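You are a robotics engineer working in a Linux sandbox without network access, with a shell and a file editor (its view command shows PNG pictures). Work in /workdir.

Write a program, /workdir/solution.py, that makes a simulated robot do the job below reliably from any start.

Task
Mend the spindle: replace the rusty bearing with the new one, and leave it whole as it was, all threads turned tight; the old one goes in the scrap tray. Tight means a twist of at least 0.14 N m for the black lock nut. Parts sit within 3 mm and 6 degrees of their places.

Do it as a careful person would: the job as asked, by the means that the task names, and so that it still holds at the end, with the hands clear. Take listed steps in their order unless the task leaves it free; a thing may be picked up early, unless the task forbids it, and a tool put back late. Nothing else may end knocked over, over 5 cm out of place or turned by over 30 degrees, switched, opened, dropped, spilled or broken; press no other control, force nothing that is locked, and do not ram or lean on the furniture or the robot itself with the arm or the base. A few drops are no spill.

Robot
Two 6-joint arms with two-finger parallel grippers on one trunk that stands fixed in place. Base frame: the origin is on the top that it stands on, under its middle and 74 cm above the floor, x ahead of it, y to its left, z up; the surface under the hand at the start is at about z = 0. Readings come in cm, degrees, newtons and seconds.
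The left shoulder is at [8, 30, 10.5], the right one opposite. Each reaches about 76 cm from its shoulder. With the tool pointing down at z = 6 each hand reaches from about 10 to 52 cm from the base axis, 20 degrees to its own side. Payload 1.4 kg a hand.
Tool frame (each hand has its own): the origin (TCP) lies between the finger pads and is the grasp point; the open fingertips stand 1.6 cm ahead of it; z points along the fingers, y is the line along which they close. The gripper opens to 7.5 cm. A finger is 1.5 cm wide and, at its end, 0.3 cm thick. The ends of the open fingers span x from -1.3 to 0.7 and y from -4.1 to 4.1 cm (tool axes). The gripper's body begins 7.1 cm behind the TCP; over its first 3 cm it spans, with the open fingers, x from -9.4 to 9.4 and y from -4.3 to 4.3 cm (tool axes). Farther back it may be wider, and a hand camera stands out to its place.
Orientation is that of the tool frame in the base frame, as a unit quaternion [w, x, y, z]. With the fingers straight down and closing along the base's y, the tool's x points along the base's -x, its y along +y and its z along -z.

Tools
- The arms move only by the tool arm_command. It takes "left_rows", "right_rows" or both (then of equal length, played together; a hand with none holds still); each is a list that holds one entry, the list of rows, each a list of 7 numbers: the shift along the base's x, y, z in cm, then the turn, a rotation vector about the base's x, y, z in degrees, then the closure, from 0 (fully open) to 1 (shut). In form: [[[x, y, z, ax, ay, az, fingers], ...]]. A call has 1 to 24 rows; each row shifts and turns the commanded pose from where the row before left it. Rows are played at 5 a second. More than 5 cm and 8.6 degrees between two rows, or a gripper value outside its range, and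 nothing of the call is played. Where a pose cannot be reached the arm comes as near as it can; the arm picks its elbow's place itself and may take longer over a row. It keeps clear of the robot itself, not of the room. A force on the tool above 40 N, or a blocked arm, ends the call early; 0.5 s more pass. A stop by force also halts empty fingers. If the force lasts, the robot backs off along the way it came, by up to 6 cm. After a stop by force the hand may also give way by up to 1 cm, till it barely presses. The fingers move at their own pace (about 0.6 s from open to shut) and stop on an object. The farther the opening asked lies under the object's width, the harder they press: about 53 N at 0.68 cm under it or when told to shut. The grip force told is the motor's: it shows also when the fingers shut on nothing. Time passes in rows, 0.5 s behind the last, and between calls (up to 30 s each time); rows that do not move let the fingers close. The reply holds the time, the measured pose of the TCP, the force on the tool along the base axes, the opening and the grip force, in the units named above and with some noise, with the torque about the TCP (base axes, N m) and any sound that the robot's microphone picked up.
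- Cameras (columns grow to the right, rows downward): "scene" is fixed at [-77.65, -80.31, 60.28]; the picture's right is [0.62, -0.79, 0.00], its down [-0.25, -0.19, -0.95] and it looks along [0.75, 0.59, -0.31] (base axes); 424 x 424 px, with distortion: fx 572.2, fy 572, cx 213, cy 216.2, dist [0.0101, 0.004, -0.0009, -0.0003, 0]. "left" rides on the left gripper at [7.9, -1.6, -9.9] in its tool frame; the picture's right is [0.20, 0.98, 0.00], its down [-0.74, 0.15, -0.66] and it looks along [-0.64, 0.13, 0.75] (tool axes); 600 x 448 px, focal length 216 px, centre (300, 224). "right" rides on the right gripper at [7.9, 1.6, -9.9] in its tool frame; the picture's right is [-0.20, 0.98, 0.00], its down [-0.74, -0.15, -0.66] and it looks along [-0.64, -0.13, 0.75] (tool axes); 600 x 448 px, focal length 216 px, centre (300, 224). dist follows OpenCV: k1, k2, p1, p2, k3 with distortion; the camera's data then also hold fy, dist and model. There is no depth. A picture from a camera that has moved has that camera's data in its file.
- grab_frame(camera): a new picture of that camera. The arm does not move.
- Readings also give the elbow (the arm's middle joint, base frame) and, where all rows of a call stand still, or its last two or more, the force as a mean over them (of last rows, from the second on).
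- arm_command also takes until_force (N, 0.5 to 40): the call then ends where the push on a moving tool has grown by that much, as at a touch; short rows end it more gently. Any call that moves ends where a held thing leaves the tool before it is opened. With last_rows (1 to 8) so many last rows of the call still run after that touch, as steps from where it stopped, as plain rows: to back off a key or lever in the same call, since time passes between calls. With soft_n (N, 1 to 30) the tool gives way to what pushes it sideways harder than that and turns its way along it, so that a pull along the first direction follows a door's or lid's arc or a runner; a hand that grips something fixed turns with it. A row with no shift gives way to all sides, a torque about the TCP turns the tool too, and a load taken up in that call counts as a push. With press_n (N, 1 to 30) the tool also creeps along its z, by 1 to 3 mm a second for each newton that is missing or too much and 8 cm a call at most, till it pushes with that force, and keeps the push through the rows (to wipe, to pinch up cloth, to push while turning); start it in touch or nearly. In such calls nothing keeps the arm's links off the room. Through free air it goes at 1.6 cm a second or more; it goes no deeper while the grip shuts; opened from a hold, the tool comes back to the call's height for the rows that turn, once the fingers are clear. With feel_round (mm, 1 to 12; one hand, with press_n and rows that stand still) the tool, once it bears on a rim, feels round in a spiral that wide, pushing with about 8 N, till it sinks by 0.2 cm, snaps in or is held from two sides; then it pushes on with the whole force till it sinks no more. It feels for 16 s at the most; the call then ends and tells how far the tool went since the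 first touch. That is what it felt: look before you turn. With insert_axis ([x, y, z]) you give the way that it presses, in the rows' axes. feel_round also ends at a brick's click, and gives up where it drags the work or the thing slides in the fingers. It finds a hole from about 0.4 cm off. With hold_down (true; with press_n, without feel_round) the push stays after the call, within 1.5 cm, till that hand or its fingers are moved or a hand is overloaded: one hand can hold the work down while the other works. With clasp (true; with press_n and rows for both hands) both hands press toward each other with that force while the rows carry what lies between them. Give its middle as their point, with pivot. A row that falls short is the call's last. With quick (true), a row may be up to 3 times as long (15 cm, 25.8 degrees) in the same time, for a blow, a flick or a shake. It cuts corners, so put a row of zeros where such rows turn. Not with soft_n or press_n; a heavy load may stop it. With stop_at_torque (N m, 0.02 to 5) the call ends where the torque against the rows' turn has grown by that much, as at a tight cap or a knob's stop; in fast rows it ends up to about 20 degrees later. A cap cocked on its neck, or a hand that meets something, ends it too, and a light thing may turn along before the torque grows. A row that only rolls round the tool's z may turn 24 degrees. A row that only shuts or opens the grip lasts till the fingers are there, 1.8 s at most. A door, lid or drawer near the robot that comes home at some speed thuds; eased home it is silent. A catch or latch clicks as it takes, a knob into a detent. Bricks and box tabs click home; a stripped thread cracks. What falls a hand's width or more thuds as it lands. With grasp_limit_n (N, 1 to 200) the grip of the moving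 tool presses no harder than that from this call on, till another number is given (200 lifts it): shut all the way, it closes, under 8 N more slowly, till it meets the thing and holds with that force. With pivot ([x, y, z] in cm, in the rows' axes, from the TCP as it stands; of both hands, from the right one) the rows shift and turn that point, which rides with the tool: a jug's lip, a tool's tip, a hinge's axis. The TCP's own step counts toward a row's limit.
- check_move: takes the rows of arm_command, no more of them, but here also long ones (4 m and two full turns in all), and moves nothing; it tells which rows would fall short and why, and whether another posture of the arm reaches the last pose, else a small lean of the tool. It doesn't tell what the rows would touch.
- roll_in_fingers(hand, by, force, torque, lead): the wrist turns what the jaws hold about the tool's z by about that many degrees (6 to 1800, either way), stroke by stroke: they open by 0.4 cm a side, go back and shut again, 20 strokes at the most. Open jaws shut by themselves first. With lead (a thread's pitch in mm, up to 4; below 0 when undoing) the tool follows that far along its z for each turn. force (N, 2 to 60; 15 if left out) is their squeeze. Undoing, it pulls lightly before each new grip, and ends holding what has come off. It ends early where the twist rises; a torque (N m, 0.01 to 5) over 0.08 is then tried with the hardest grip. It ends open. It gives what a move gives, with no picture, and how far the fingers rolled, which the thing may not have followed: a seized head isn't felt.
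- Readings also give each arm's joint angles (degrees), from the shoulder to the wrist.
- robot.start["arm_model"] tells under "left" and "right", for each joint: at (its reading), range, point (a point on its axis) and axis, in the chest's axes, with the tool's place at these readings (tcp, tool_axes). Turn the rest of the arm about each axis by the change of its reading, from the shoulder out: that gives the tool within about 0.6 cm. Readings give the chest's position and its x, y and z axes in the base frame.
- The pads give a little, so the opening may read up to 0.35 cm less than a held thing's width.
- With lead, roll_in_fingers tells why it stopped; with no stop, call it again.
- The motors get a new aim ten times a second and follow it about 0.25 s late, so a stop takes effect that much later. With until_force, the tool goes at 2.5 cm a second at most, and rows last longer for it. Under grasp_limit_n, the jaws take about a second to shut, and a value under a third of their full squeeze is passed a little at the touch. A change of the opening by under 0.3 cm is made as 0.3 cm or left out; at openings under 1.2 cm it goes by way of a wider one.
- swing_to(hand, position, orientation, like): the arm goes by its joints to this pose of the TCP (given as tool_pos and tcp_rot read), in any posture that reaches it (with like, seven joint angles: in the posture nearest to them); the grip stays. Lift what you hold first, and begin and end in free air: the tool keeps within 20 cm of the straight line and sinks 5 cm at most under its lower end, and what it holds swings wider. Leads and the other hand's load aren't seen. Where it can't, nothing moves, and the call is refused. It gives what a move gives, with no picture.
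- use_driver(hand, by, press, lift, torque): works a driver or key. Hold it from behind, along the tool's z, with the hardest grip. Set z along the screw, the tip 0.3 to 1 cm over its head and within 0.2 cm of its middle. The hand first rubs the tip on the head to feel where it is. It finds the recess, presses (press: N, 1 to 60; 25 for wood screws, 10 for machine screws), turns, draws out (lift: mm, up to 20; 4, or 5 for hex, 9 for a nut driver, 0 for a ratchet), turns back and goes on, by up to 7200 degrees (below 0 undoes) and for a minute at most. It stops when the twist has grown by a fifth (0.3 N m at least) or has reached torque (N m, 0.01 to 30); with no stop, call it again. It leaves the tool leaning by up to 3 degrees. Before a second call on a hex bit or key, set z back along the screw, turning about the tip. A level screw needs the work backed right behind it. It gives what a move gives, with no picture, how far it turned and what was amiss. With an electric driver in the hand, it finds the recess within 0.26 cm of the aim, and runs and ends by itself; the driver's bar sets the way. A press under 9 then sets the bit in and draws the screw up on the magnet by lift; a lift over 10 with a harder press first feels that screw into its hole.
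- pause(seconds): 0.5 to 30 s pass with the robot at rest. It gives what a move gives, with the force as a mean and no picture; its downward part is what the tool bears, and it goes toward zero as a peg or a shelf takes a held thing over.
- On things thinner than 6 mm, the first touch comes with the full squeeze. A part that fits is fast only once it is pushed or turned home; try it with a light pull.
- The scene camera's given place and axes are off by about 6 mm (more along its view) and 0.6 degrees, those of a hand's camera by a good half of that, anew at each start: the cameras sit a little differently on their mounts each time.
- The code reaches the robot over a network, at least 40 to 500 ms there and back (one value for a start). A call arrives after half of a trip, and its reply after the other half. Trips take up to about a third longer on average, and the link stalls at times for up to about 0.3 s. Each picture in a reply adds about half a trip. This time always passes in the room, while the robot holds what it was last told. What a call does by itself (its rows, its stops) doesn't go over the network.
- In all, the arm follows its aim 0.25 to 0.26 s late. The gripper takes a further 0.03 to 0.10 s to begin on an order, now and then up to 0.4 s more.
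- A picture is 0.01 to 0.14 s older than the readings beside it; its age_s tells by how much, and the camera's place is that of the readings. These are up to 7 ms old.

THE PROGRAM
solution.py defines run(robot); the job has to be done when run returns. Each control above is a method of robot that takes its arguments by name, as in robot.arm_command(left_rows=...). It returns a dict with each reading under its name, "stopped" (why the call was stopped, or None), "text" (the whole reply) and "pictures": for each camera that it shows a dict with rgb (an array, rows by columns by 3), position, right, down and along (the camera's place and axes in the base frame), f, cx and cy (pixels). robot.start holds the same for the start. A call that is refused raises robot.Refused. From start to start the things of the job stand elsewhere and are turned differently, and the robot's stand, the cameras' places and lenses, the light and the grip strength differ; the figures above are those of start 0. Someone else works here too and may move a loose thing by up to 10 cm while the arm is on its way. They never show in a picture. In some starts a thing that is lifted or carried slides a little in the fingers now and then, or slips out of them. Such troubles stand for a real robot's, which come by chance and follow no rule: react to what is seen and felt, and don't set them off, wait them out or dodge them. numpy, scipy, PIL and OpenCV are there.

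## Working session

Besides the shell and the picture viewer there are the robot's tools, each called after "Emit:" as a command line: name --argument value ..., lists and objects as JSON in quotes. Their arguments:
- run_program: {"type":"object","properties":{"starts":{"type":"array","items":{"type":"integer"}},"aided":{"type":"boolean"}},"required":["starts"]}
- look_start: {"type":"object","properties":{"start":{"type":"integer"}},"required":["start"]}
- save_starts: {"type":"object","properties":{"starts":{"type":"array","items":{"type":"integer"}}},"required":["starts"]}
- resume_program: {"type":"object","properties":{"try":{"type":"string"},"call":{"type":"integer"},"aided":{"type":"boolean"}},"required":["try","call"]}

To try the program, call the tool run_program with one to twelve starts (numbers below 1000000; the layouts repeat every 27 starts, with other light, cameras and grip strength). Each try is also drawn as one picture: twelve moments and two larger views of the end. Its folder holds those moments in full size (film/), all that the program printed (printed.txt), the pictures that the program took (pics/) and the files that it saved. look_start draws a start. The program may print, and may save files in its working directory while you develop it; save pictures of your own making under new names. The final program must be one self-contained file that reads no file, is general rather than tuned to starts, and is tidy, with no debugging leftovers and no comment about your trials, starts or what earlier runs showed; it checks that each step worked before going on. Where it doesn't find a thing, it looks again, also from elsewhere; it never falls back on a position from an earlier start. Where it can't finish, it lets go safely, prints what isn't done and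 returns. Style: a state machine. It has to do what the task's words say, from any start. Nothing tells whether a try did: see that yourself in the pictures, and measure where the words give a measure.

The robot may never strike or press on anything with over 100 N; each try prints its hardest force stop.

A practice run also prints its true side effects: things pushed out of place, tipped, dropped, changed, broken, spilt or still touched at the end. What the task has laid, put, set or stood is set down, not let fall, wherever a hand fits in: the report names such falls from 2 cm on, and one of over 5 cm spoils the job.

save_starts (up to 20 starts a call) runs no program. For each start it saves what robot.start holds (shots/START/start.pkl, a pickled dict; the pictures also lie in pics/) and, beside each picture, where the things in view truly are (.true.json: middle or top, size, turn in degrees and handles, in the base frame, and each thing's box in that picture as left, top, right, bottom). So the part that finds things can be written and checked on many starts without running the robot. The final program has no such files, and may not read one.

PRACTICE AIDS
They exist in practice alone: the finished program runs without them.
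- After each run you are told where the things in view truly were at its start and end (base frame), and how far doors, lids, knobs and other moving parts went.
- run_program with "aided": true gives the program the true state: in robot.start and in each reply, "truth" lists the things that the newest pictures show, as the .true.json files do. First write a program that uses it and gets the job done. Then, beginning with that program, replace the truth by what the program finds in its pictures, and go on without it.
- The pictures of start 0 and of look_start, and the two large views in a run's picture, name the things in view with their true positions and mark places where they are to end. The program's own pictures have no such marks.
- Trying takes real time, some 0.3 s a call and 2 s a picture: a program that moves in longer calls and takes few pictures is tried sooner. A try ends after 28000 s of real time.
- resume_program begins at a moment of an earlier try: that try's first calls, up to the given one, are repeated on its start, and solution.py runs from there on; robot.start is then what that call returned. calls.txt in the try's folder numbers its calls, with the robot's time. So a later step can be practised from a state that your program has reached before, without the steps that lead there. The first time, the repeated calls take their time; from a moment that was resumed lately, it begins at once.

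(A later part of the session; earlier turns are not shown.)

```bash
cd /workdir && cat src/d_arm.py
```

```text
# -------------------------------------------------------------------------------------- arms

class Trouble(Exception):
    """A step did not go as planned."""


class Calibration:
    """Kalman filter over the spindle's place (x, y, yaw) and each arm's joint errors.

    Each arm has six lasting errors and six passing ones (play and sag) that fade as the joints move.
    """

    LASTING = np.array([1.6, 1.0, 1.2, 2.2, 1.7, 2.2])
    PASSING = np.array([.2, .15, .2, .25, .25, .25])

    def __init__(self):
        self.restart(np.zeros(3))

    def restart(self, place):
        """Forgets everything but a guess of the spindle's place."""
        self.x = np.r_[place, np.zeros(24)]
        self.P = np.diag(np.r_[3., 3., 10., np.tile(np.r_[self.LASTING, self.PASSING], 2)] ** 2)

    @staticmethod
    def first(hand):
        return 3 if hand == "left" else 15

    def joint_errors(self, hand, x=None):
        first = self.first(hand)
        return (self.x if x is None else x)[first:first + 12].reshape(2, 6).sum(0)

    def spindle(self, x=None):
        x = self.x if x is None else x
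        return Pose([x[0], x[1], 0], turn([0, 0, x[2]]))

    def joints_moved(self, hand, change):
        index = self.first(hand) + 6 + np.arange(6)
        kept = np.exp(-np.abs(change) / np.array([1., 8., 8., 8., 1., 1.]) - .02)
        self.x[index] *= kept
        self.P[index] *= kept[:, None]
        self.P[:, index] *= kept
        self.P[index, index] += (1 - kept ** 2) * self.PASSING ** 2

    def spread(self, J):
        """The covariance of a camera's pose that changes with the state as J tells."""
        return J @ self.P @ J.T + np.diag([.02] * 3 + [.05] * 3) ** 2

    def absorb(self, observed, prior, fit):
        """Takes over a fit of the pose observed(x) that began from zero with the covariance prior."""
        inverse, x = np.linalg.inv, self.x
        firmness, pull = inverse(fit.covariance) - inverse(prior), inverse(fit.covariance) @ fit.x
        for _ in range(3):
            J = jacobian(observed, x)
            before = self.spread(J)
            after, gain = inverse(inverse(before) + firmness), self.P @ J.T @ inverse(before)
            x = self.x + gain @ after @ (pull - firmness @ (observed(x) + J @ (self.x - x)))
        self.x, self.P = x, self.P - gain @ (before - after) @ gain.T
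        self.P = (self.P + self.P.T) / 2


class Load(namedtuple("Load", "part pose")):
    """A part in the fingers, with the pose of its middle in the tool frame."""

    @property
    def pitch(self):
        """The tool's lean at which the part is level."""
        return np.degrees(np.arctan2(-self.pose.R[0, 2], -self.pose.R[2, 2]))


class Arm:
    """One arm with its gripper and camera. Poses are true ones, as far as the calibration knows."""

    OPEN = 7.5
    TRAIL = np.array([.25, .52, .55, .63, .48, .43])     # how far the joints trail their commands
    HIGH = 19.3                                          # the height at which a held part clears the shaft
    NEAR = (17., 21.)                                    # the reaches between which the arm swings round

    def __init__(self, robot, hand, calibration):
        self.robot, self.hand, self.calibration = robot, hand, calibration
        self.chain = Chain(robot.start, hand)
        self.side = np.sign(self.chain.base[1])
        self.q = self.chain.home.copy()
        self.take_readings(robot.start)
        self.command, self.opening, self.load = self.q.copy(), self.width, None
        self.mount = self.chain.tool.inverse() @ Picture(robot.start["pictures"][hand]).told_pose
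        self.mount_known = False
        self.calibrate_mount(Picture(robot.start["pictures"][hand]))

    # where it is

    def take_readings(self, reply):
        w, x, y, z = reply[self.hand + "_tcp_rot"]
        read = Pose(reply[self.hand + "_tool_pos"], Rotation.from_quat([x, y, z, w]).as_matrix())
        joints = np.delete(np.array(reply[self.hand + "_joint angles"], float), 2)
        q = self.chain.inverse(read, joints)
        q = joints if q is None else q
        self.calibration.joints_moved(self.hand, q - self.q)
        self.q, self.width, self.torque = q, reply[self.hand + "_gripper_width"], reply[self.hand + "_ft_torque"][2]

    def pose_at(self, q, x=None):
        return self.chain.forward(q + self.calibration.joint_errors(self.hand, x))

    @property
    def pose(self):
        return self.pose_at(self.q)

    @property
    def load_place(self):
        """Where the middle of the held part's underside is."""
        return (self.pose @ self.load.pose).apply(-UP * self.load.part.height / 2)

    def bearing(self, point):
        return bearing_of(point - self.chain.base)

    def reach(self, point):
        return span(point, self.chain.base)

    def swivel(self):
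        """How far the tool is turned about the vertical from facing away from the arm's base."""
        pose = self.pose
        return (bearing_of(pose.R[:, 1]) - 90 - self.bearing(pose.p) + 180) % 360 - 180

    # poses

    def point(self, reach, bearing, z):
        return self.chain.base + turn(UP * bearing) @ [reach, 0, z]

    def facing(self, point, pitch, swivel=0):
        """The tool at a point, leaning away from the arm's base, or swivelled from there."""
        return Pose(point, pointing_down(self.bearing(point) + swivel, pitch))

    def gripping(self, place, gap, pitch, swivel=0):
        """The tool round a ring that lies at a place, with the fingertips by gap above it."""
        R = self.facing(place, pitch, swivel).R
        lowest = min((R @ FINGER[corner])[2] for corner in ("outer_tip", "far_tip"))
        return Pose(place - at_height(R @ [.01 * pitch - .15, 0, 1.45], lowest - gap), R)

    def placing(self, place, swivel=0):
        """The tool such that the held part lies level at a place."""
        R = self.facing(place, self.load.pitch, swivel).R
        return Pose(place + UP * self.load.part.height / 2 - R @ self.load.pose.p, R)

    def joints_for(self, pose, near=None):
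        """The joint readings at which the tool truly has this pose, or None."""
        errors = self.calibration.joint_errors(self.hand)
        if near is None:
            near = self.chain.home * [1, 0, 0, 0, 0, 0] + [0, 0, 100, 60, 90, 0]
            near[0] += (self.bearing(pose.p) - self.bearing(self.chain.tool.p)) * self.chain.axes[0][2]
        q = self.chain.inverse(pose, near + errors)
        return None if q is None else q - errors

    def route(self, stops):
        """Joint waypoints through some poses: straight in height and reach, round about the arm's base.

        Where the wrist cannot bend far enough, the tool leans outward instead.
        """
        sector = lambda bearing: Pose(self.chain.base, turn(UP * bearing))
        waypoints, q, last = [], self.q, self.pose
        for goal in stops:
            a, b = self.bearing(last.p), self.bearing(goal.p)
            start = sector(a).inverse() @ last
            step = (sector(b).inverse() @ goal).minus(start)
            count = max(np.linalg.norm(step[:3]) / 1.5, np.linalg.norm(step[3:]) / 10, abs(b - a) / 6)
            for share in np.linspace(0, 1, int(count) + 2)[1:]:
                frame = sector(a + share * (b - a))
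                pose = frame @ start.plus(share * step)
                for _ in range(8):
                    q = self.joints_for(pose, q)
                    if q is None or q[3] < self.chain.limits[3, 1]:
                        break
                    pose = pose.plus(np.r_[0, 0, 0, (self.chain.limits[3, 1] - .5 - q[3]) * frame.R[:, 1]])
                if q is None or self.chain.margin(q) < -4:
                    raise Trouble("a pose is out of the %s arm's reach" % self.hand)
                waypoints.append(q)
            last = goal
        return waypoints

    def stops_to(self, goal):
        """The way to a pose above everything on the bench: up, in, round, out and down."""
        def raised(pose, farthest=np.inf):
            reach = np.clip(self.reach(pose.p), self.NEAR[0], farthest)
            return Pose(self.point(reach, self.bearing(pose.p), max(pose.p[2], self.HIGH)), pose.R)

        start = self.pose
        if span(start.p, goal.p) < 3 and min(start.p[2], goal.p[2]) > 3.5:
            return [goal]
        ends = [[pose.shifted(UP * np.clip(self.HIGH - pose.p[2], 0, 3)), raised(pose)] for pose in (start, goal)]
        swings = abs(self.bearing(start.p) - self.bearing(goal.p)) > 15
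        middle = [raised(pose, self.NEAR[1]) for pose in (start, goal) if swings]
        return ends[0] + middle + ends[1][::-1] + [goal]

    def can_reach(self, goal, spare):
        """Whether the tool can come down to a pose, with so much to spare, and not meet the robot itself."""
        q = self.joints_for(goal)
        if q is None or self.chain.margin(q) < 2 or q[2] < 25:
            return False
        beyond = goal.shifted(-.5 * UP - spare * unit(at_height(goal.p - self.chain.base, 0)))
        try:
            path = self.route(self.stops_to(goal.shifted(3 * UP)) + [beyond])
        except Trouble:
            return False
        rows = self.rows([path[int(i)] for i in np.linspace(0, len(path) - 1, 20)], split=False)
        return "fall short" not in self.robot.check_move(**{self.hand + "_rows": [rows]})["text"]

    # moves

    def rows(self, path, split=True, longest=1):
        """The rows that take the commanded pose through the joint commands of a path."""
        poses, rows = [self.chain.forward(q) for q in [self.command] + list(path)], []
        for a, b in zip(poses, poses[1:]):
            step = b.minus(a)
            count = 1 + split * int(max(np.linalg.norm(step[:3]) / 4.9, np.linalg.norm(step[3:]) / 8.5) / longest)
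            rows += [[*map(float, step / count), float(np.clip(1 - self.opening / self.OPEN, 0, 1))]] * count
        return rows

    def play(self, path, rest=1, **options):
        """Sends the joint commands of a path. Tells whether all of it was played."""
        path = list(path) or [self.command]
        rows = self.rows(path + path[-1:] * rest, longest=3 if options.get("quick") else 1)
        for first in range(0, len(rows), 24):
            reply = self.robot.arm_command(**{self.hand + "_rows": [rows[first:first + 24]]}, **options)
            self.take_readings(reply)
            if reply["stopped"] or "out of reach" in reply["text"]:
                self.command = self.abreast(path) if "row's line" in reply["text"] else self.q.copy()
                return False
        self.command = path[-1]
        return True

    def abreast(self, path):
        """The command on a nearly straight path that is as far along it as the tool has got."""
        commands = np.array([self.command] + path)
        points = np.array([self.chain.forward(q).p for q in commands])
        ahead = np.maximum.accumulate((points - self.chain.forward(self.q).p) @ (points[-1] - points[0]))
        return np.array([np.interp(0, ahead, joint) for joint in commands.T])

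    def leading(self, waypoints):
        """The commands under which the joints, with their friction, pass through the waypoints."""
        commands, last, lead = [], self.q, np.clip(self.command - self.q, -2 * self.TRAIL, 2 * self.TRAIL)
        for q in waypoints:
            way = np.where(np.abs(q - last) > .07, np.sign(q - last), 0)
            usual = (way * lead < .6 * self.TRAIL) | (np.abs(q - self.q) > 6)
            lead = np.where((way != 0) & usual, way * self.TRAIL * .9, lead)
            commands.append(np.clip(q + lead, self.chain.limits[:, 0] + .1, self.chain.limits[:, 1] - .1))
            last = np.where(way != 0, q, last)
        return commands

    def paced(self, commands, pace):
        """The same way in rows of about pace cm, shorter at both ends."""
        commands = np.array([self.command] + commands)
        poses = [self.chain.forward(q) for q in commands]
        steps = np.array([b.minus(a) for a, b in zip(poses, poses[1:])])
        lengths = np.maximum(np.linalg.norm(steps[:, :3], axis=1) / pace, np.linalg.norm(steps[:, 3:], axis=1) / 7.5)
        marks = np.r_[0, np.cumsum(lengths + 1e-6)]
        ramp = np.minimum(*(np.arange(1, int(marks[-1]) + 4)[::way] / 3 for way in (1, -1))).clip(None, 1)
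        times = np.cumsum(ramp) * marks[-1] / ramp.sum()
        return list(np.array([np.interp(times, marks, joint) for joint in commands.T]).T)

    def slide(self, *stops, pace=2., **options):
        """Moves through some poses. Tells whether it got to the last one."""
        return self.play(self.paced(self.leading(self.route(stops)), pace), **options)

    def travel(self, goal):
        if not self.slide(*self.stops_to(goal), pace=3.2):
            raise Trouble("the %s arm was stopped on its way" % self.hand)
        self.command = self.q + np.clip(self.command - self.q, -1.7 * self.TRAIL, 1.7 * self.TRAIL)

    def settle(self, goal, aside=.1, upward=.15, tries=4):
        """Nudges the joints till the tool stands at a pose, within so much aside and upward."""
        for _ in range(tries):
            if span(goal.p, self.pose.p) < aside and abs(goal.p[2] - self.pose.p[2]) < upward:
                break
            self.play(self.leading(self.route([goal])))

    def twist(self, point, swivel, climb=0., step=22., **options):
        """Turns the upright tool about a point to a swivel. The fingers first take their new opening."""
        start = self.swivel()
        shares = np.linspace(0, 1, int(abs(swivel - start) / step) + 2)[1:]
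        waypoints, q = [], self.q
        for share in shares:
            q = self.joints_for(self.facing(point + UP * share * climb, 0, start + share * (swivel - start)), q)
            waypoints.append(q)
        return self.play([self.command] + self.leading(waypoints), quick=True, **options)

    # fingers

    def set_opening(self, width):
        self.opening = min(width, self.OPEN)
        self.play([], rest=2)

    def spans(self, part):
        """Whether the fingers rest on something as wide as this part."""
        return -.62 < self.width - 2 * part.radius < .05

    def grip(self, part, place):
        """Shuts the fingers firmly on a part that lies at a place."""
        self.set_opening(2 * part.radius - 1.1)
        if not self.spans(part):
            self.set_opening(2 * part.radius + 1.4)
            raise Trouble("the fingers missed the " + part.name)
        pose = self.pose
        level = Pose(place + UP * part.height / 2, turn(UP * (bearing_of(pose.R[:, 1]) - 90)))
        held = pose.inverse() @ level
        self.load = Load(part, Pose(held.p * [1, 0, 1], held.R))

    def release(self, width):
        """Takes the push off and opens the fingers."""
        self.play([self.q + np.clip(self.command - self.q, -.7 * self.TRAIL, .7 * self.TRAIL)], rest=0)
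        self.load = None
        self.set_opening(width)

    # camera

    def look(self):
        data = self.robot.grab_frame(camera=self.hand)["pictures"][self.hand]
        if not self.mount_known and not self.load:
            self.calibrate_mount(Picture(data))
        return View(data, self.pose @ self.mount, self.mount, self.width, self.load)

    def calibrate_mount(self, picture):
        """Finds how the camera truly sits on the gripper from the fingers' outline."""
        for begin in sorted(lattice(*[within(1.7, .4)] * 3, [0], [0], [0]), key=np.linalg.norm):
            fit = fit_edges(picture, Fingers(self.width), lambda x: self.mount.plus(x).inverse(), np.zeros(6),
                            np.eye(6) * .35 ** 2, edges=(6, 4, 3, 2, 1.5, 1, 1), begin=begin)
            if fit.support > .8:
                self.mount, self.mount_known = self.mount.plus(fit.x), True
                return

    def locate_spindle(self, view, solid):
        """Fits the spindle in the newest view and updates the calibration. Gives the support, or 0 for no match."""
        calibration = self.calibration
        seen_from = lambda x: calibration.spindle(x).inverse() @ self.pose_at(self.q, x) @ self.mount
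        expected = seen_from(calibration.x)
        observed = lambda x: seen_from(x).minus(expected)
        prior = calibration.spread(jacobian(observed, calibration.x))
        rough = np.linalg.eigvalsh(prior[3:, 3:]).max() > 1
        prior *= 4 if rough else 1
        fit = view.fit_spindle(solid, lambda step: expected.plus(step).inverse(), prior, rough)
        if fit.count < 200 or fit.support < (.48 if rough else .33):
            return 0
        calibration.absorb(observed, prior, fit)
        view.camera = self.pose @ self.mount
        return fit.support

    def locate_load(self, view):
        """Finds how the held part now sits in the fingers. Tells whether it was seen."""
        part, solid = self.load.part, part_solid(self.load.part)
        frame = self.mount.inverse() @ self.load.pose
        shifts, best, begin = lattice(within(1.2, .08), [-.08, 0, .08], within(.9, .08)), 0, None
        for tilt in within(36, 4):
            R = turn([0, tilt, 0])
            scores = view.rate(solid, frame @ Pose(R=R), shifts @ R, view.behind_fingers)
            scores -= .04 * np.linalg.norm(shifts, axis=1) + .002 * abs(tilt)
            if scores.max() > best:
                best, begin = scores.max(), np.r_[shifts[scores.argmax()], tilt]
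        if best < .3:
            return False
        moved = lambda x: Pose(x[:3], turn([0, x[3], 0]))
        fit = fit_edges(view, solid, lambda x: frame @ moved(x), np.zeros(4), np.diag([.3, .08, .2, 4]) ** 2,
                        (), (2, 1.5, 1.2, 1, 1), view.behind_fingers, begin)
        if fit.support < .35:
            return False
        self.load = view.load = Load(part, self.load.pose @ moved(fit.x))
        return True
```

```bash
cd /workdir && cat src/a_geometry.py src/b_shapes.py src/e_bench.py
```

```text
"""Mend the spindle: strip it, scrap the rusty bearing, fit the new one and build it up again.

Lengths are in cm and angles in degrees. The arms' readings are not exact, so each hand camera is
located against the spindle, which calibrates that arm; parts are found by fitting their edges.
"""
from collections import Counter, namedtuple
from contextlib import suppress
from functools import cached_property
from itertools import cycle, product

import cv2
import numpy as np
from scipy.spatial import ConvexHull
from scipy.spatial.transform import Rotation

UP = np.array([0., 0., 1.])


# ---------------------------------------------------------------------------------- geometry

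def turn(vector):
    """Rotation matrix of a rotation vector in degrees."""
    return cv2.Rodrigues(np.radians(np.asarray(vector, float)))[0]


def turn_vector(matrix):
    return np.degrees(Rotation.from_matrix(matrix).as_rotvec())


def unit(v):
    return v / (np.linalg.norm(v, axis=-1, keepdims=True) + 1e-12)


def bearing_of(v):
    return np.degrees(np.arctan2(v[1], v[0]))


def span(a, b):
    """The distance between two points, seen from above."""
    return np.hypot(a[..., 0] - b[..., 0], a[..., 1] - b[..., 1])


def at_height(point, z):
    return np.array([point[0], point[1], z], float)


def lattice(*axes):
    return np.stack(np.meshgrid(*axes, indexing="ij"), -1).reshape(-1, len(axes)).astype(float)


def within(reach, step):
    return step * np.arange(-int(reach / step), int(reach / step) + 1)


def pointing_down(yaw, pitch):
    """Tool axes with the fingers down, leaning by pitch toward the direction yaw."""
    return turn([0, 0, yaw]) @ turn([0, -pitch, 0]) @ np.diag([-1., 1., -1.])


class Pose:
    """A frame: its origin p and its axes, the columns of R."""

    def __init__(self, p=(0, 0, 0), R=None):
        self.p = np.array(p, float)
        self.R = np.eye(3) if R is None else R

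    def __matmul__(self, other):
        return Pose(self.apply(other.p), self.R @ other.R)

    def apply(self, points):
        return np.asarray(points, float) @ self.R.T + self.p

    def inverse(self):
        return Pose(-self.R.T @ self.p, self.R.T)

    def shifted(self, shift):
        return Pose(self.p + shift, self.R)

    def plus(self, step):
        """Shifted by step[:3] and turned about its own origin by step[3:], in the outer axes."""
        return Pose(self.p + step[:3], turn(step[3:]) @ self.R)

    def minus(self, other):
        return np.r_[self.p - other.p, turn_vector(self.R @ other.R.T)]


def jacobian(function, x, step=1e-3):
    base = function(x)
    return np.array([(function(x + step * e) - base) / step for e in np.eye(len(x))]).T


class Chain:
    """Forward and inverse kinematics of one arm."""

    def __init__(self, start, hand):
        model = start["arm_model"][hand]
        chest = Pose(start["chest position"], np.array(start["chest axes"], float).T)
        used = np.linalg.norm(model["axis"], axis=1) > 0.5
        self.home = np.array(model["at"], float)[used]
        self.limits = np.array(model["range"], float)[used]
        self.points = chest.apply(np.array(model["point"])[used])
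        self.axes = unit(np.array(model["axis"])[used]) @ chest.R.T
        axes = Rotation.from_matrix(np.array(model["tool_axes"]).T).as_matrix()
        self.tool = chest @ Pose(model["tcp"], axes)
        self.base = self.points[0] * [1, 1, 0]

    def links(self, q):
        """The tool's pose, and a point on and the axis of each joint."""
        R, t, points, axes = np.eye(3), np.zeros(3), [], []
        for axis, point, angle in zip(self.axes, self.points, q - self.home):
            points.append(R @ point + t)
            axes.append(R @ axis)
            step = turn(axis * angle)
            t, R = t + R @ (point - step @ point), R @ step
        return Pose(t, R) @ self.tool, np.array(points), np.array(axes)

    def forward(self, q):
        return self.links(q)[0]

    def inverse(self, goal, q):
        """Joint angles for a pose, searched from q, or None."""
        for _ in range(50):
            pose, points, axes = self.links(q)
            error = goal.minus(pose) * [1, 1, 1, .3, .3, .3]
            if np.linalg.norm(error) < 1e-3:
                return q
            J = np.vstack([np.radians(np.cross(axes, pose.p - points).T), .3 * axes.T])
            step = J.T @ np.linalg.solve(J @ J.T + 1e-4 * np.eye(6), error)
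            q = q + step * min(1, 20 / np.abs(step).max())
        return None

    def margin(self, q):
        return np.minimum(q - self.limits[:, 0], self.limits[:, 1] - q).min()


# ------------------------------------------------------------------------------------ shapes

# seat: the height of its underside on the spindle. band: the radii between which its top face has its colour.
# gap: how far above its underside the fingertips hold it.
Part = namedtuple("Part", "name radius height seat bore colour band gap")
RUSTY = Part("rusty bearing", 2.35, 1.4, 7.2, 1.02, "black", (1.42, 1.98), .5)
NEW = Part("new bearing", 2.35, 1.4, 7.2, 1.02, "blue", (1.42, 1.98), .45)
SLEEVE = Part("spacer sleeve", 1.5, 1.4, 8.6, 1.04, "grey", (1.1, 1.45), .25)
RED = Part("red bearing", 2.1, 1.2, 10.0, 1.02, "red", (1.42, 1.73), .15)
FLINGER = Part("flinger ring", 2.5, 0.9, 11.2, 1.04, "black", (1.1, 2.45), .1)
PULLEY = Part("toothed pulley", 2.3, 1.6, 12.1, 1.04, "grey", (1.1, 2.25), .35)
COLLAR = Part("thrust collar", 1.6, 0.8, 13.7, 1.04, "brass", (1.1, 1.55), .15)
NUT = Part("lock nut", 1.88, 1.2, 14.6, 0.84, "black", (0.9, 1.8), .15)
MENDED = [NEW, SLEEVE, RED, FLINGER, PULLEY, COLLAR, NUT]
COLOURS = dict(bench=(78, 110, 100), blue=(29, 70, 140), red=(115, 32, 28), brass=(130, 115, 68),
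               black=(32, 34, 37), grey=(98, 110, 118))
SHAFT_STEP, SHAFT_TOP = 14.4, 16.0
THREAD_PITCH, THREAD_LENGTH = .15, .9
PLATE = np.array([5.2, 6.24, 1.07])              # half length, half width and height
TRAY, TRAY_FLOOR = np.array([5.5, 7., 3.]), .4

# Corners of one finger in the tool frame, y counted outward from its pad.
FINGER = dict(far_tip=(-.64, -.04, 1.41), tip=(.52, 0, 1.56), outer_tip=(.54, .26, 1.61), knee=(.54, .74, -1.13),
              shoulder=(.54, 2.32, -4.91), far_root=(-4.95, .2, -3.23))


def slab(p, d, low, high):
    """Where the lines p + t d lie between low and high."""
    d = np.where(np.abs(d) < 1e-9, 1e-9, d)
    a, b = (low - p) / d, (high - p) / d
    return np.minimum(a, b), np.maximum(a, b)


def circle_edge(x, y, z, radius, count):
    a = np.linspace(0, 2 * np.pi, count, endpoint=False)
    return (np.c_[x + radius * np.cos(a), y + radius * np.sin(a), 0 * a + z],
            np.c_[-np.sin(a), np.cos(a), 0 * a])


def line_edge(a, b, count, inset=0.1):
    a, b = np.array(a, float), np.array(b, float)
    return a + np.linspace(inset, 1 - inset, count)[:, None] * (b - a), np.tile(unit(b - a), (count, 1))


def joined(edges):
    return np.vstack([e[0] for e in edges]), np.vstack([e[1] for e in edges])


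class Solid:
    """Upright cylinders (x, y, radius, foot, top), perhaps on a plate, with circles on top faces."""

    def __init__(self, cylinders, plate=None, circles=()):
        self.cylinders, self.plate, self.circles = cylinders, plate, circles

    def edges(self, eye):
        """Points on the edges that can be seen from eye, and the edges' directions."""
        edges = [circle_edge(0, 0, z, radius, int(12 + 16 * radius)) for radius, z in self.circles]
        for x, y, radius, foot, top in self.cylinders:
            edges += [circle_edge(x, y, z, radius, int(6 + 20 * radius)) for z in (foot, top)]
            toward = np.arctan2(eye[1] - y, eye[0] - x)
            aside = np.arccos(min(1, radius / np.hypot(eye[0] - x, eye[1] - y)))
            for a in (toward - aside, toward + aside):
                u, v = x + radius * np.cos(a), y + radius * np.sin(a)
                edges.append(line_edge([u, v, foot], [u, v, top], int(1 + 2.5 * (top - foot)), 0.2))
        if self.plate is not None:
            corners = self.plate * np.array([[1, 1, 1], [-1, 1, 1], [-1, -1, 1], [1, -1, 1]])
            for a, b in zip(corners, np.roll(corners, 1, 0)):
                edges += [line_edge(a, b, 30, .04), line_edge(a * [1, 1, 0], b * [1, 1, 0], 30, .04),
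                          line_edge(a, a * [1, 1, 0], 3, .25)]
        points, directions = joined(edges)
        seen = ~self.blocks(points, eye)
        return points[seen], directions[seen]

    def blocks(self, points, eye, skin=0.03):
        """Which of the sight lines from eye to the points pass through the solid."""
        d, blocked = eye - points, np.zeros(len(points), bool)
        for x, y, radius, foot, top in self.cylinders:
            low, high = slab(points[:, 2], d[:, 2], foot + skin, top - skin)
            q = points[:, :2] - [x, y]
            a, b = (d[:, :2] ** 2).sum(1) + 1e-9, (q * d[:, :2]).sum(1)
            square = b * b - a * ((q ** 2).sum(1) - (radius - skin) ** 2)
            root = np.sqrt(np.maximum(square, 0))
            blocked |= (square > 0) & (np.maximum(low, (-b - root) / a).clip(0)
                                       < np.minimum(high, (root - b) / a).clip(None, 1))
        if self.plate is not None:
            low, high = slab(points, d, self.plate * [-1, -1, 0] + skin, self.plate - skin)
            blocked |= low.max(1).clip(0) < high.min(1).clip(None, 1)
        return blocked


def spindle_solid(stack, rise=0):
    """The spindle with some parts on it, the last of them by rise above its seat."""
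    cylinders = [(0, 0, 3.4, PLATE[2], 4.23), (0, 0, 2.5, 4.87, 5.76), (0, 0, 1.3, 5.76, 7.2)]
    cylinders += [(x, y, .45, PLATE[2], 1.47) for x in (-4.26, 4.26) for y in (-5.26, 5.26)]
    level = cylinders[2][4]
    for part in stack:
        foot = part.seat + (rise if part is stack[-1] else 0)
        level = foot + part.height
        cylinders.append((0, 0, part.radius, foot, level))
    if level < SHAFT_STEP:
        cylinders.append((0, 0, 1.0, level, SHAFT_STEP))
    if level > 15:
        return Solid(cylinders, PLATE, [(stack[-1].bore, level + .01)])
    return Solid(cylinders + [(0, 0, 0.8, max(level, SHAFT_STEP), SHAFT_TOP)], PLATE)


def spindle_probes():
    """Points well inside the spindle, and points a little outside it."""
    inside = np.vstack([lattice(*np.outer(PLATE[:2] - 1, [-1, 0, 1]), [1]), lattice([0], [0], range(3, 15))])
    rim = lattice(*np.outer(PLATE[:2] + 1.3, [-1, -.5, 0, .5, 1]), [.5])
    rim = rim[(np.abs(rim[:, :2]) > PLATE[:2]).any(1)]
    return inside, np.vstack([rim] + [circle_edge(0, 0, z, 4.5, 8)[0] for z in (9, 12)])


def part_solid(part):
    """A part about its own middle."""
    half = part.height / 2
    seal = [(radius, half) for radius in part.band] if part.band[0] > part.bore + .2 else []
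    return Solid([(0, 0, part.radius - .02, .03 - half, half - .03)], circles=[(part.bore, half - .02)] + seal)


class Fingers:
    """The two fingers at some opening, and the gripper's body, in the tool frame."""

    OUTLINE = [("far_tip", "far_root", 14), ("far_tip", "tip", 3), ("tip", "outer_tip", 2),
               ("outer_tip", "knee", 7), ("knee", "shoulder", 14)]
    HULLS = [ConvexHull([(x, y, z) for x, y, z in points] + [(x, 0, z) for x, y, z in points]).equations
             for points in ([(-.6, .3, 1.55), (.8, .4, 1.65), (.8, .85, -1.2), (-3.1, .85, -1.2)],
                            [(.8, .85, -1.2), (-3.1, .85, -1.2), (.9, 2.6, -5.), (2.6, 4., -7.), (-8., 4., -7.)])]
    BODY_Z = -6.3

    def __init__(self, width):
        self.half = width / 2

    def skin(self):
        """Points all over the fingers, the body and the wrist."""
        body = lattice(np.linspace(-9.4, 9.4, 13), np.linspace(-4.3, 4.3, 7), [-7.1])
        wrist = [circle_edge(0, 0, z, 5, 16)[0] for z in (-11, -14, -17, -20)]
        return np.vstack([self.edges()[0], body] + wrist)

    def edges(self, eye=None):
        place = lambda name, side: np.add(FINGER[name], [0, self.half, 0]) * [1, side, 1]
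        return joined([line_edge(place(a, side), place(b, side), count, max(.12, .8 / count))
                       for side in (1, -1) for a, b, count in self.OUTLINE])

    def blocks(self, points, eye):
        at_body = eye + (points - eye) * ((self.BODY_Z - eye[2]) / np.maximum(points[:, 2:] - eye[2], 1e-3))
        blocked = at_body[:, 0] < 3.2
        for side in (1, -1):
            p, e = (v * [1, side, 1] - [0, self.half, 0] for v in (points, eye))
            for planes in self.HULLS:
                start, slope = p @ planes[:, :3].T + planes[:, 3], (e - p) @ planes[:, :3].T
                t = -start / np.where(np.abs(slope) < 1e-9, 1e-9, slope)
                enter = np.where(slope < 0, t, 0).max(1).clip(0)
                blocked |= enter < np.where(slope >= 0, t, 1).min(1).clip(None, 1)
        return blocked


# ------------------------------------------------------------------------------------- bench

class Bench:
    """What is known of the bench: where it is bare, and where the tray and the loose parts lie."""

    CELL = .5

    def __init__(self, calibration):
        xs, ys = np.arange(-15, 60, self.CELL), np.arange(-70, 70, self.CELL)
        self.calibration, self.cells = calibration, lattice(xs, ys, [0]).reshape(len(xs), len(ys), 3)
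        self.bare = np.zeros(self.cells.shape[:2], bool)
        self.places, self.tray = {}, None

    def note(self, view):
        near = span(self.cells, view.camera.p) < 1.7 * view.camera.p[2]
        self.bare |= near & (view.evidence(self.cells, view.bench) > 0)

    def is_bare(self, view, place):
        """Whether a fresh view still shows nothing round a place."""
        around = span(self.cells, place) < 4
        self.bare[around] &= view.evidence(self.cells[around], view.bench) > -.2
        return self.bare[around].mean() > .97

    def spots(self, arm):
        """Places where this arm could lay a part down, the best first."""
        bare = cv2.medianBlur((self.bare | (arm.reach(self.cells) < 17)).astype(np.uint8), 3)
        allowed = np.ones(bare.shape, bool)
        for part, place in self.places.items():
            bare[span(self.cells, place) < part.radius + 3] = 1
            allowed &= span(self.cells, place) > 7.7
        room = cv2.distanceTransform(bare, cv2.DIST_L2, 5) * self.CELL
        spindle, reach = self.calibration.spindle().p, arm.reach(self.cells)
        allowed &= (room > 4.5) & (reach > 17) & (reach < 36) & (span(self.cells, spindle) > 14)
        spots, room, reach = self.cells[allowed], room[allowed], reach[allowed]
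        bearings = bearing_of((spots - arm.chain.base).T)
        room -= .15 * (25 - arm.load.pitch)          # the less the tool leans, the farther its body stands out
        cost = (.15 * np.abs(bearings - arm.bearing(spindle)) + 1.2 * np.abs(reach - 25) + 8 * (24 - reach).clip(0)
                + 4 * (11 - room).clip(0) + 10 * (7 - room).clip(0))
        chosen = []
        for spot in spots[np.argsort(cost)][:3000]:
            if all(span(spot, other) > 2.5 for other in chosen):
                chosen.append(spot)
        return chosen[:12]

    def clearance(self, pose, width, spared=None):
        """How far, sideways, a gripper at this pose keeps from all known things but the spared part."""
        spindle = self.calibration.spindle()
        blocks = [(spindle, PLATE[:2], 0, 1.5), (spindle, 0, 3.4, 4.3), (spindle, 0, 2.5, SHAFT_TOP + .7)]
        blocks += [(Pose(place), 0, part.radius, part.height) for part, place in self.places.items() if part != spared]
        if self.tray:
            blocks += [(self.tray @ Pose(TRAY * way), TRAY[:2] * (1 - np.abs(way[:2])), .3, TRAY[2])
                       for way in ([1, 0, 0], [-1, 0, 0], [0, 1, 0], [0, -1, 0])]
        skin, gaps = pose.apply(Fingers(width).skin()), [np.inf]
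        for frame, half, radius, top in blocks:
            points = frame.inverse().apply(skin)
            outside = (np.abs(points[points[:, 2] < top + .3, :2]) - half).clip(0)
            gaps += list(np.linalg.norm(outside, axis=1) - radius)
        return min(gaps)
```

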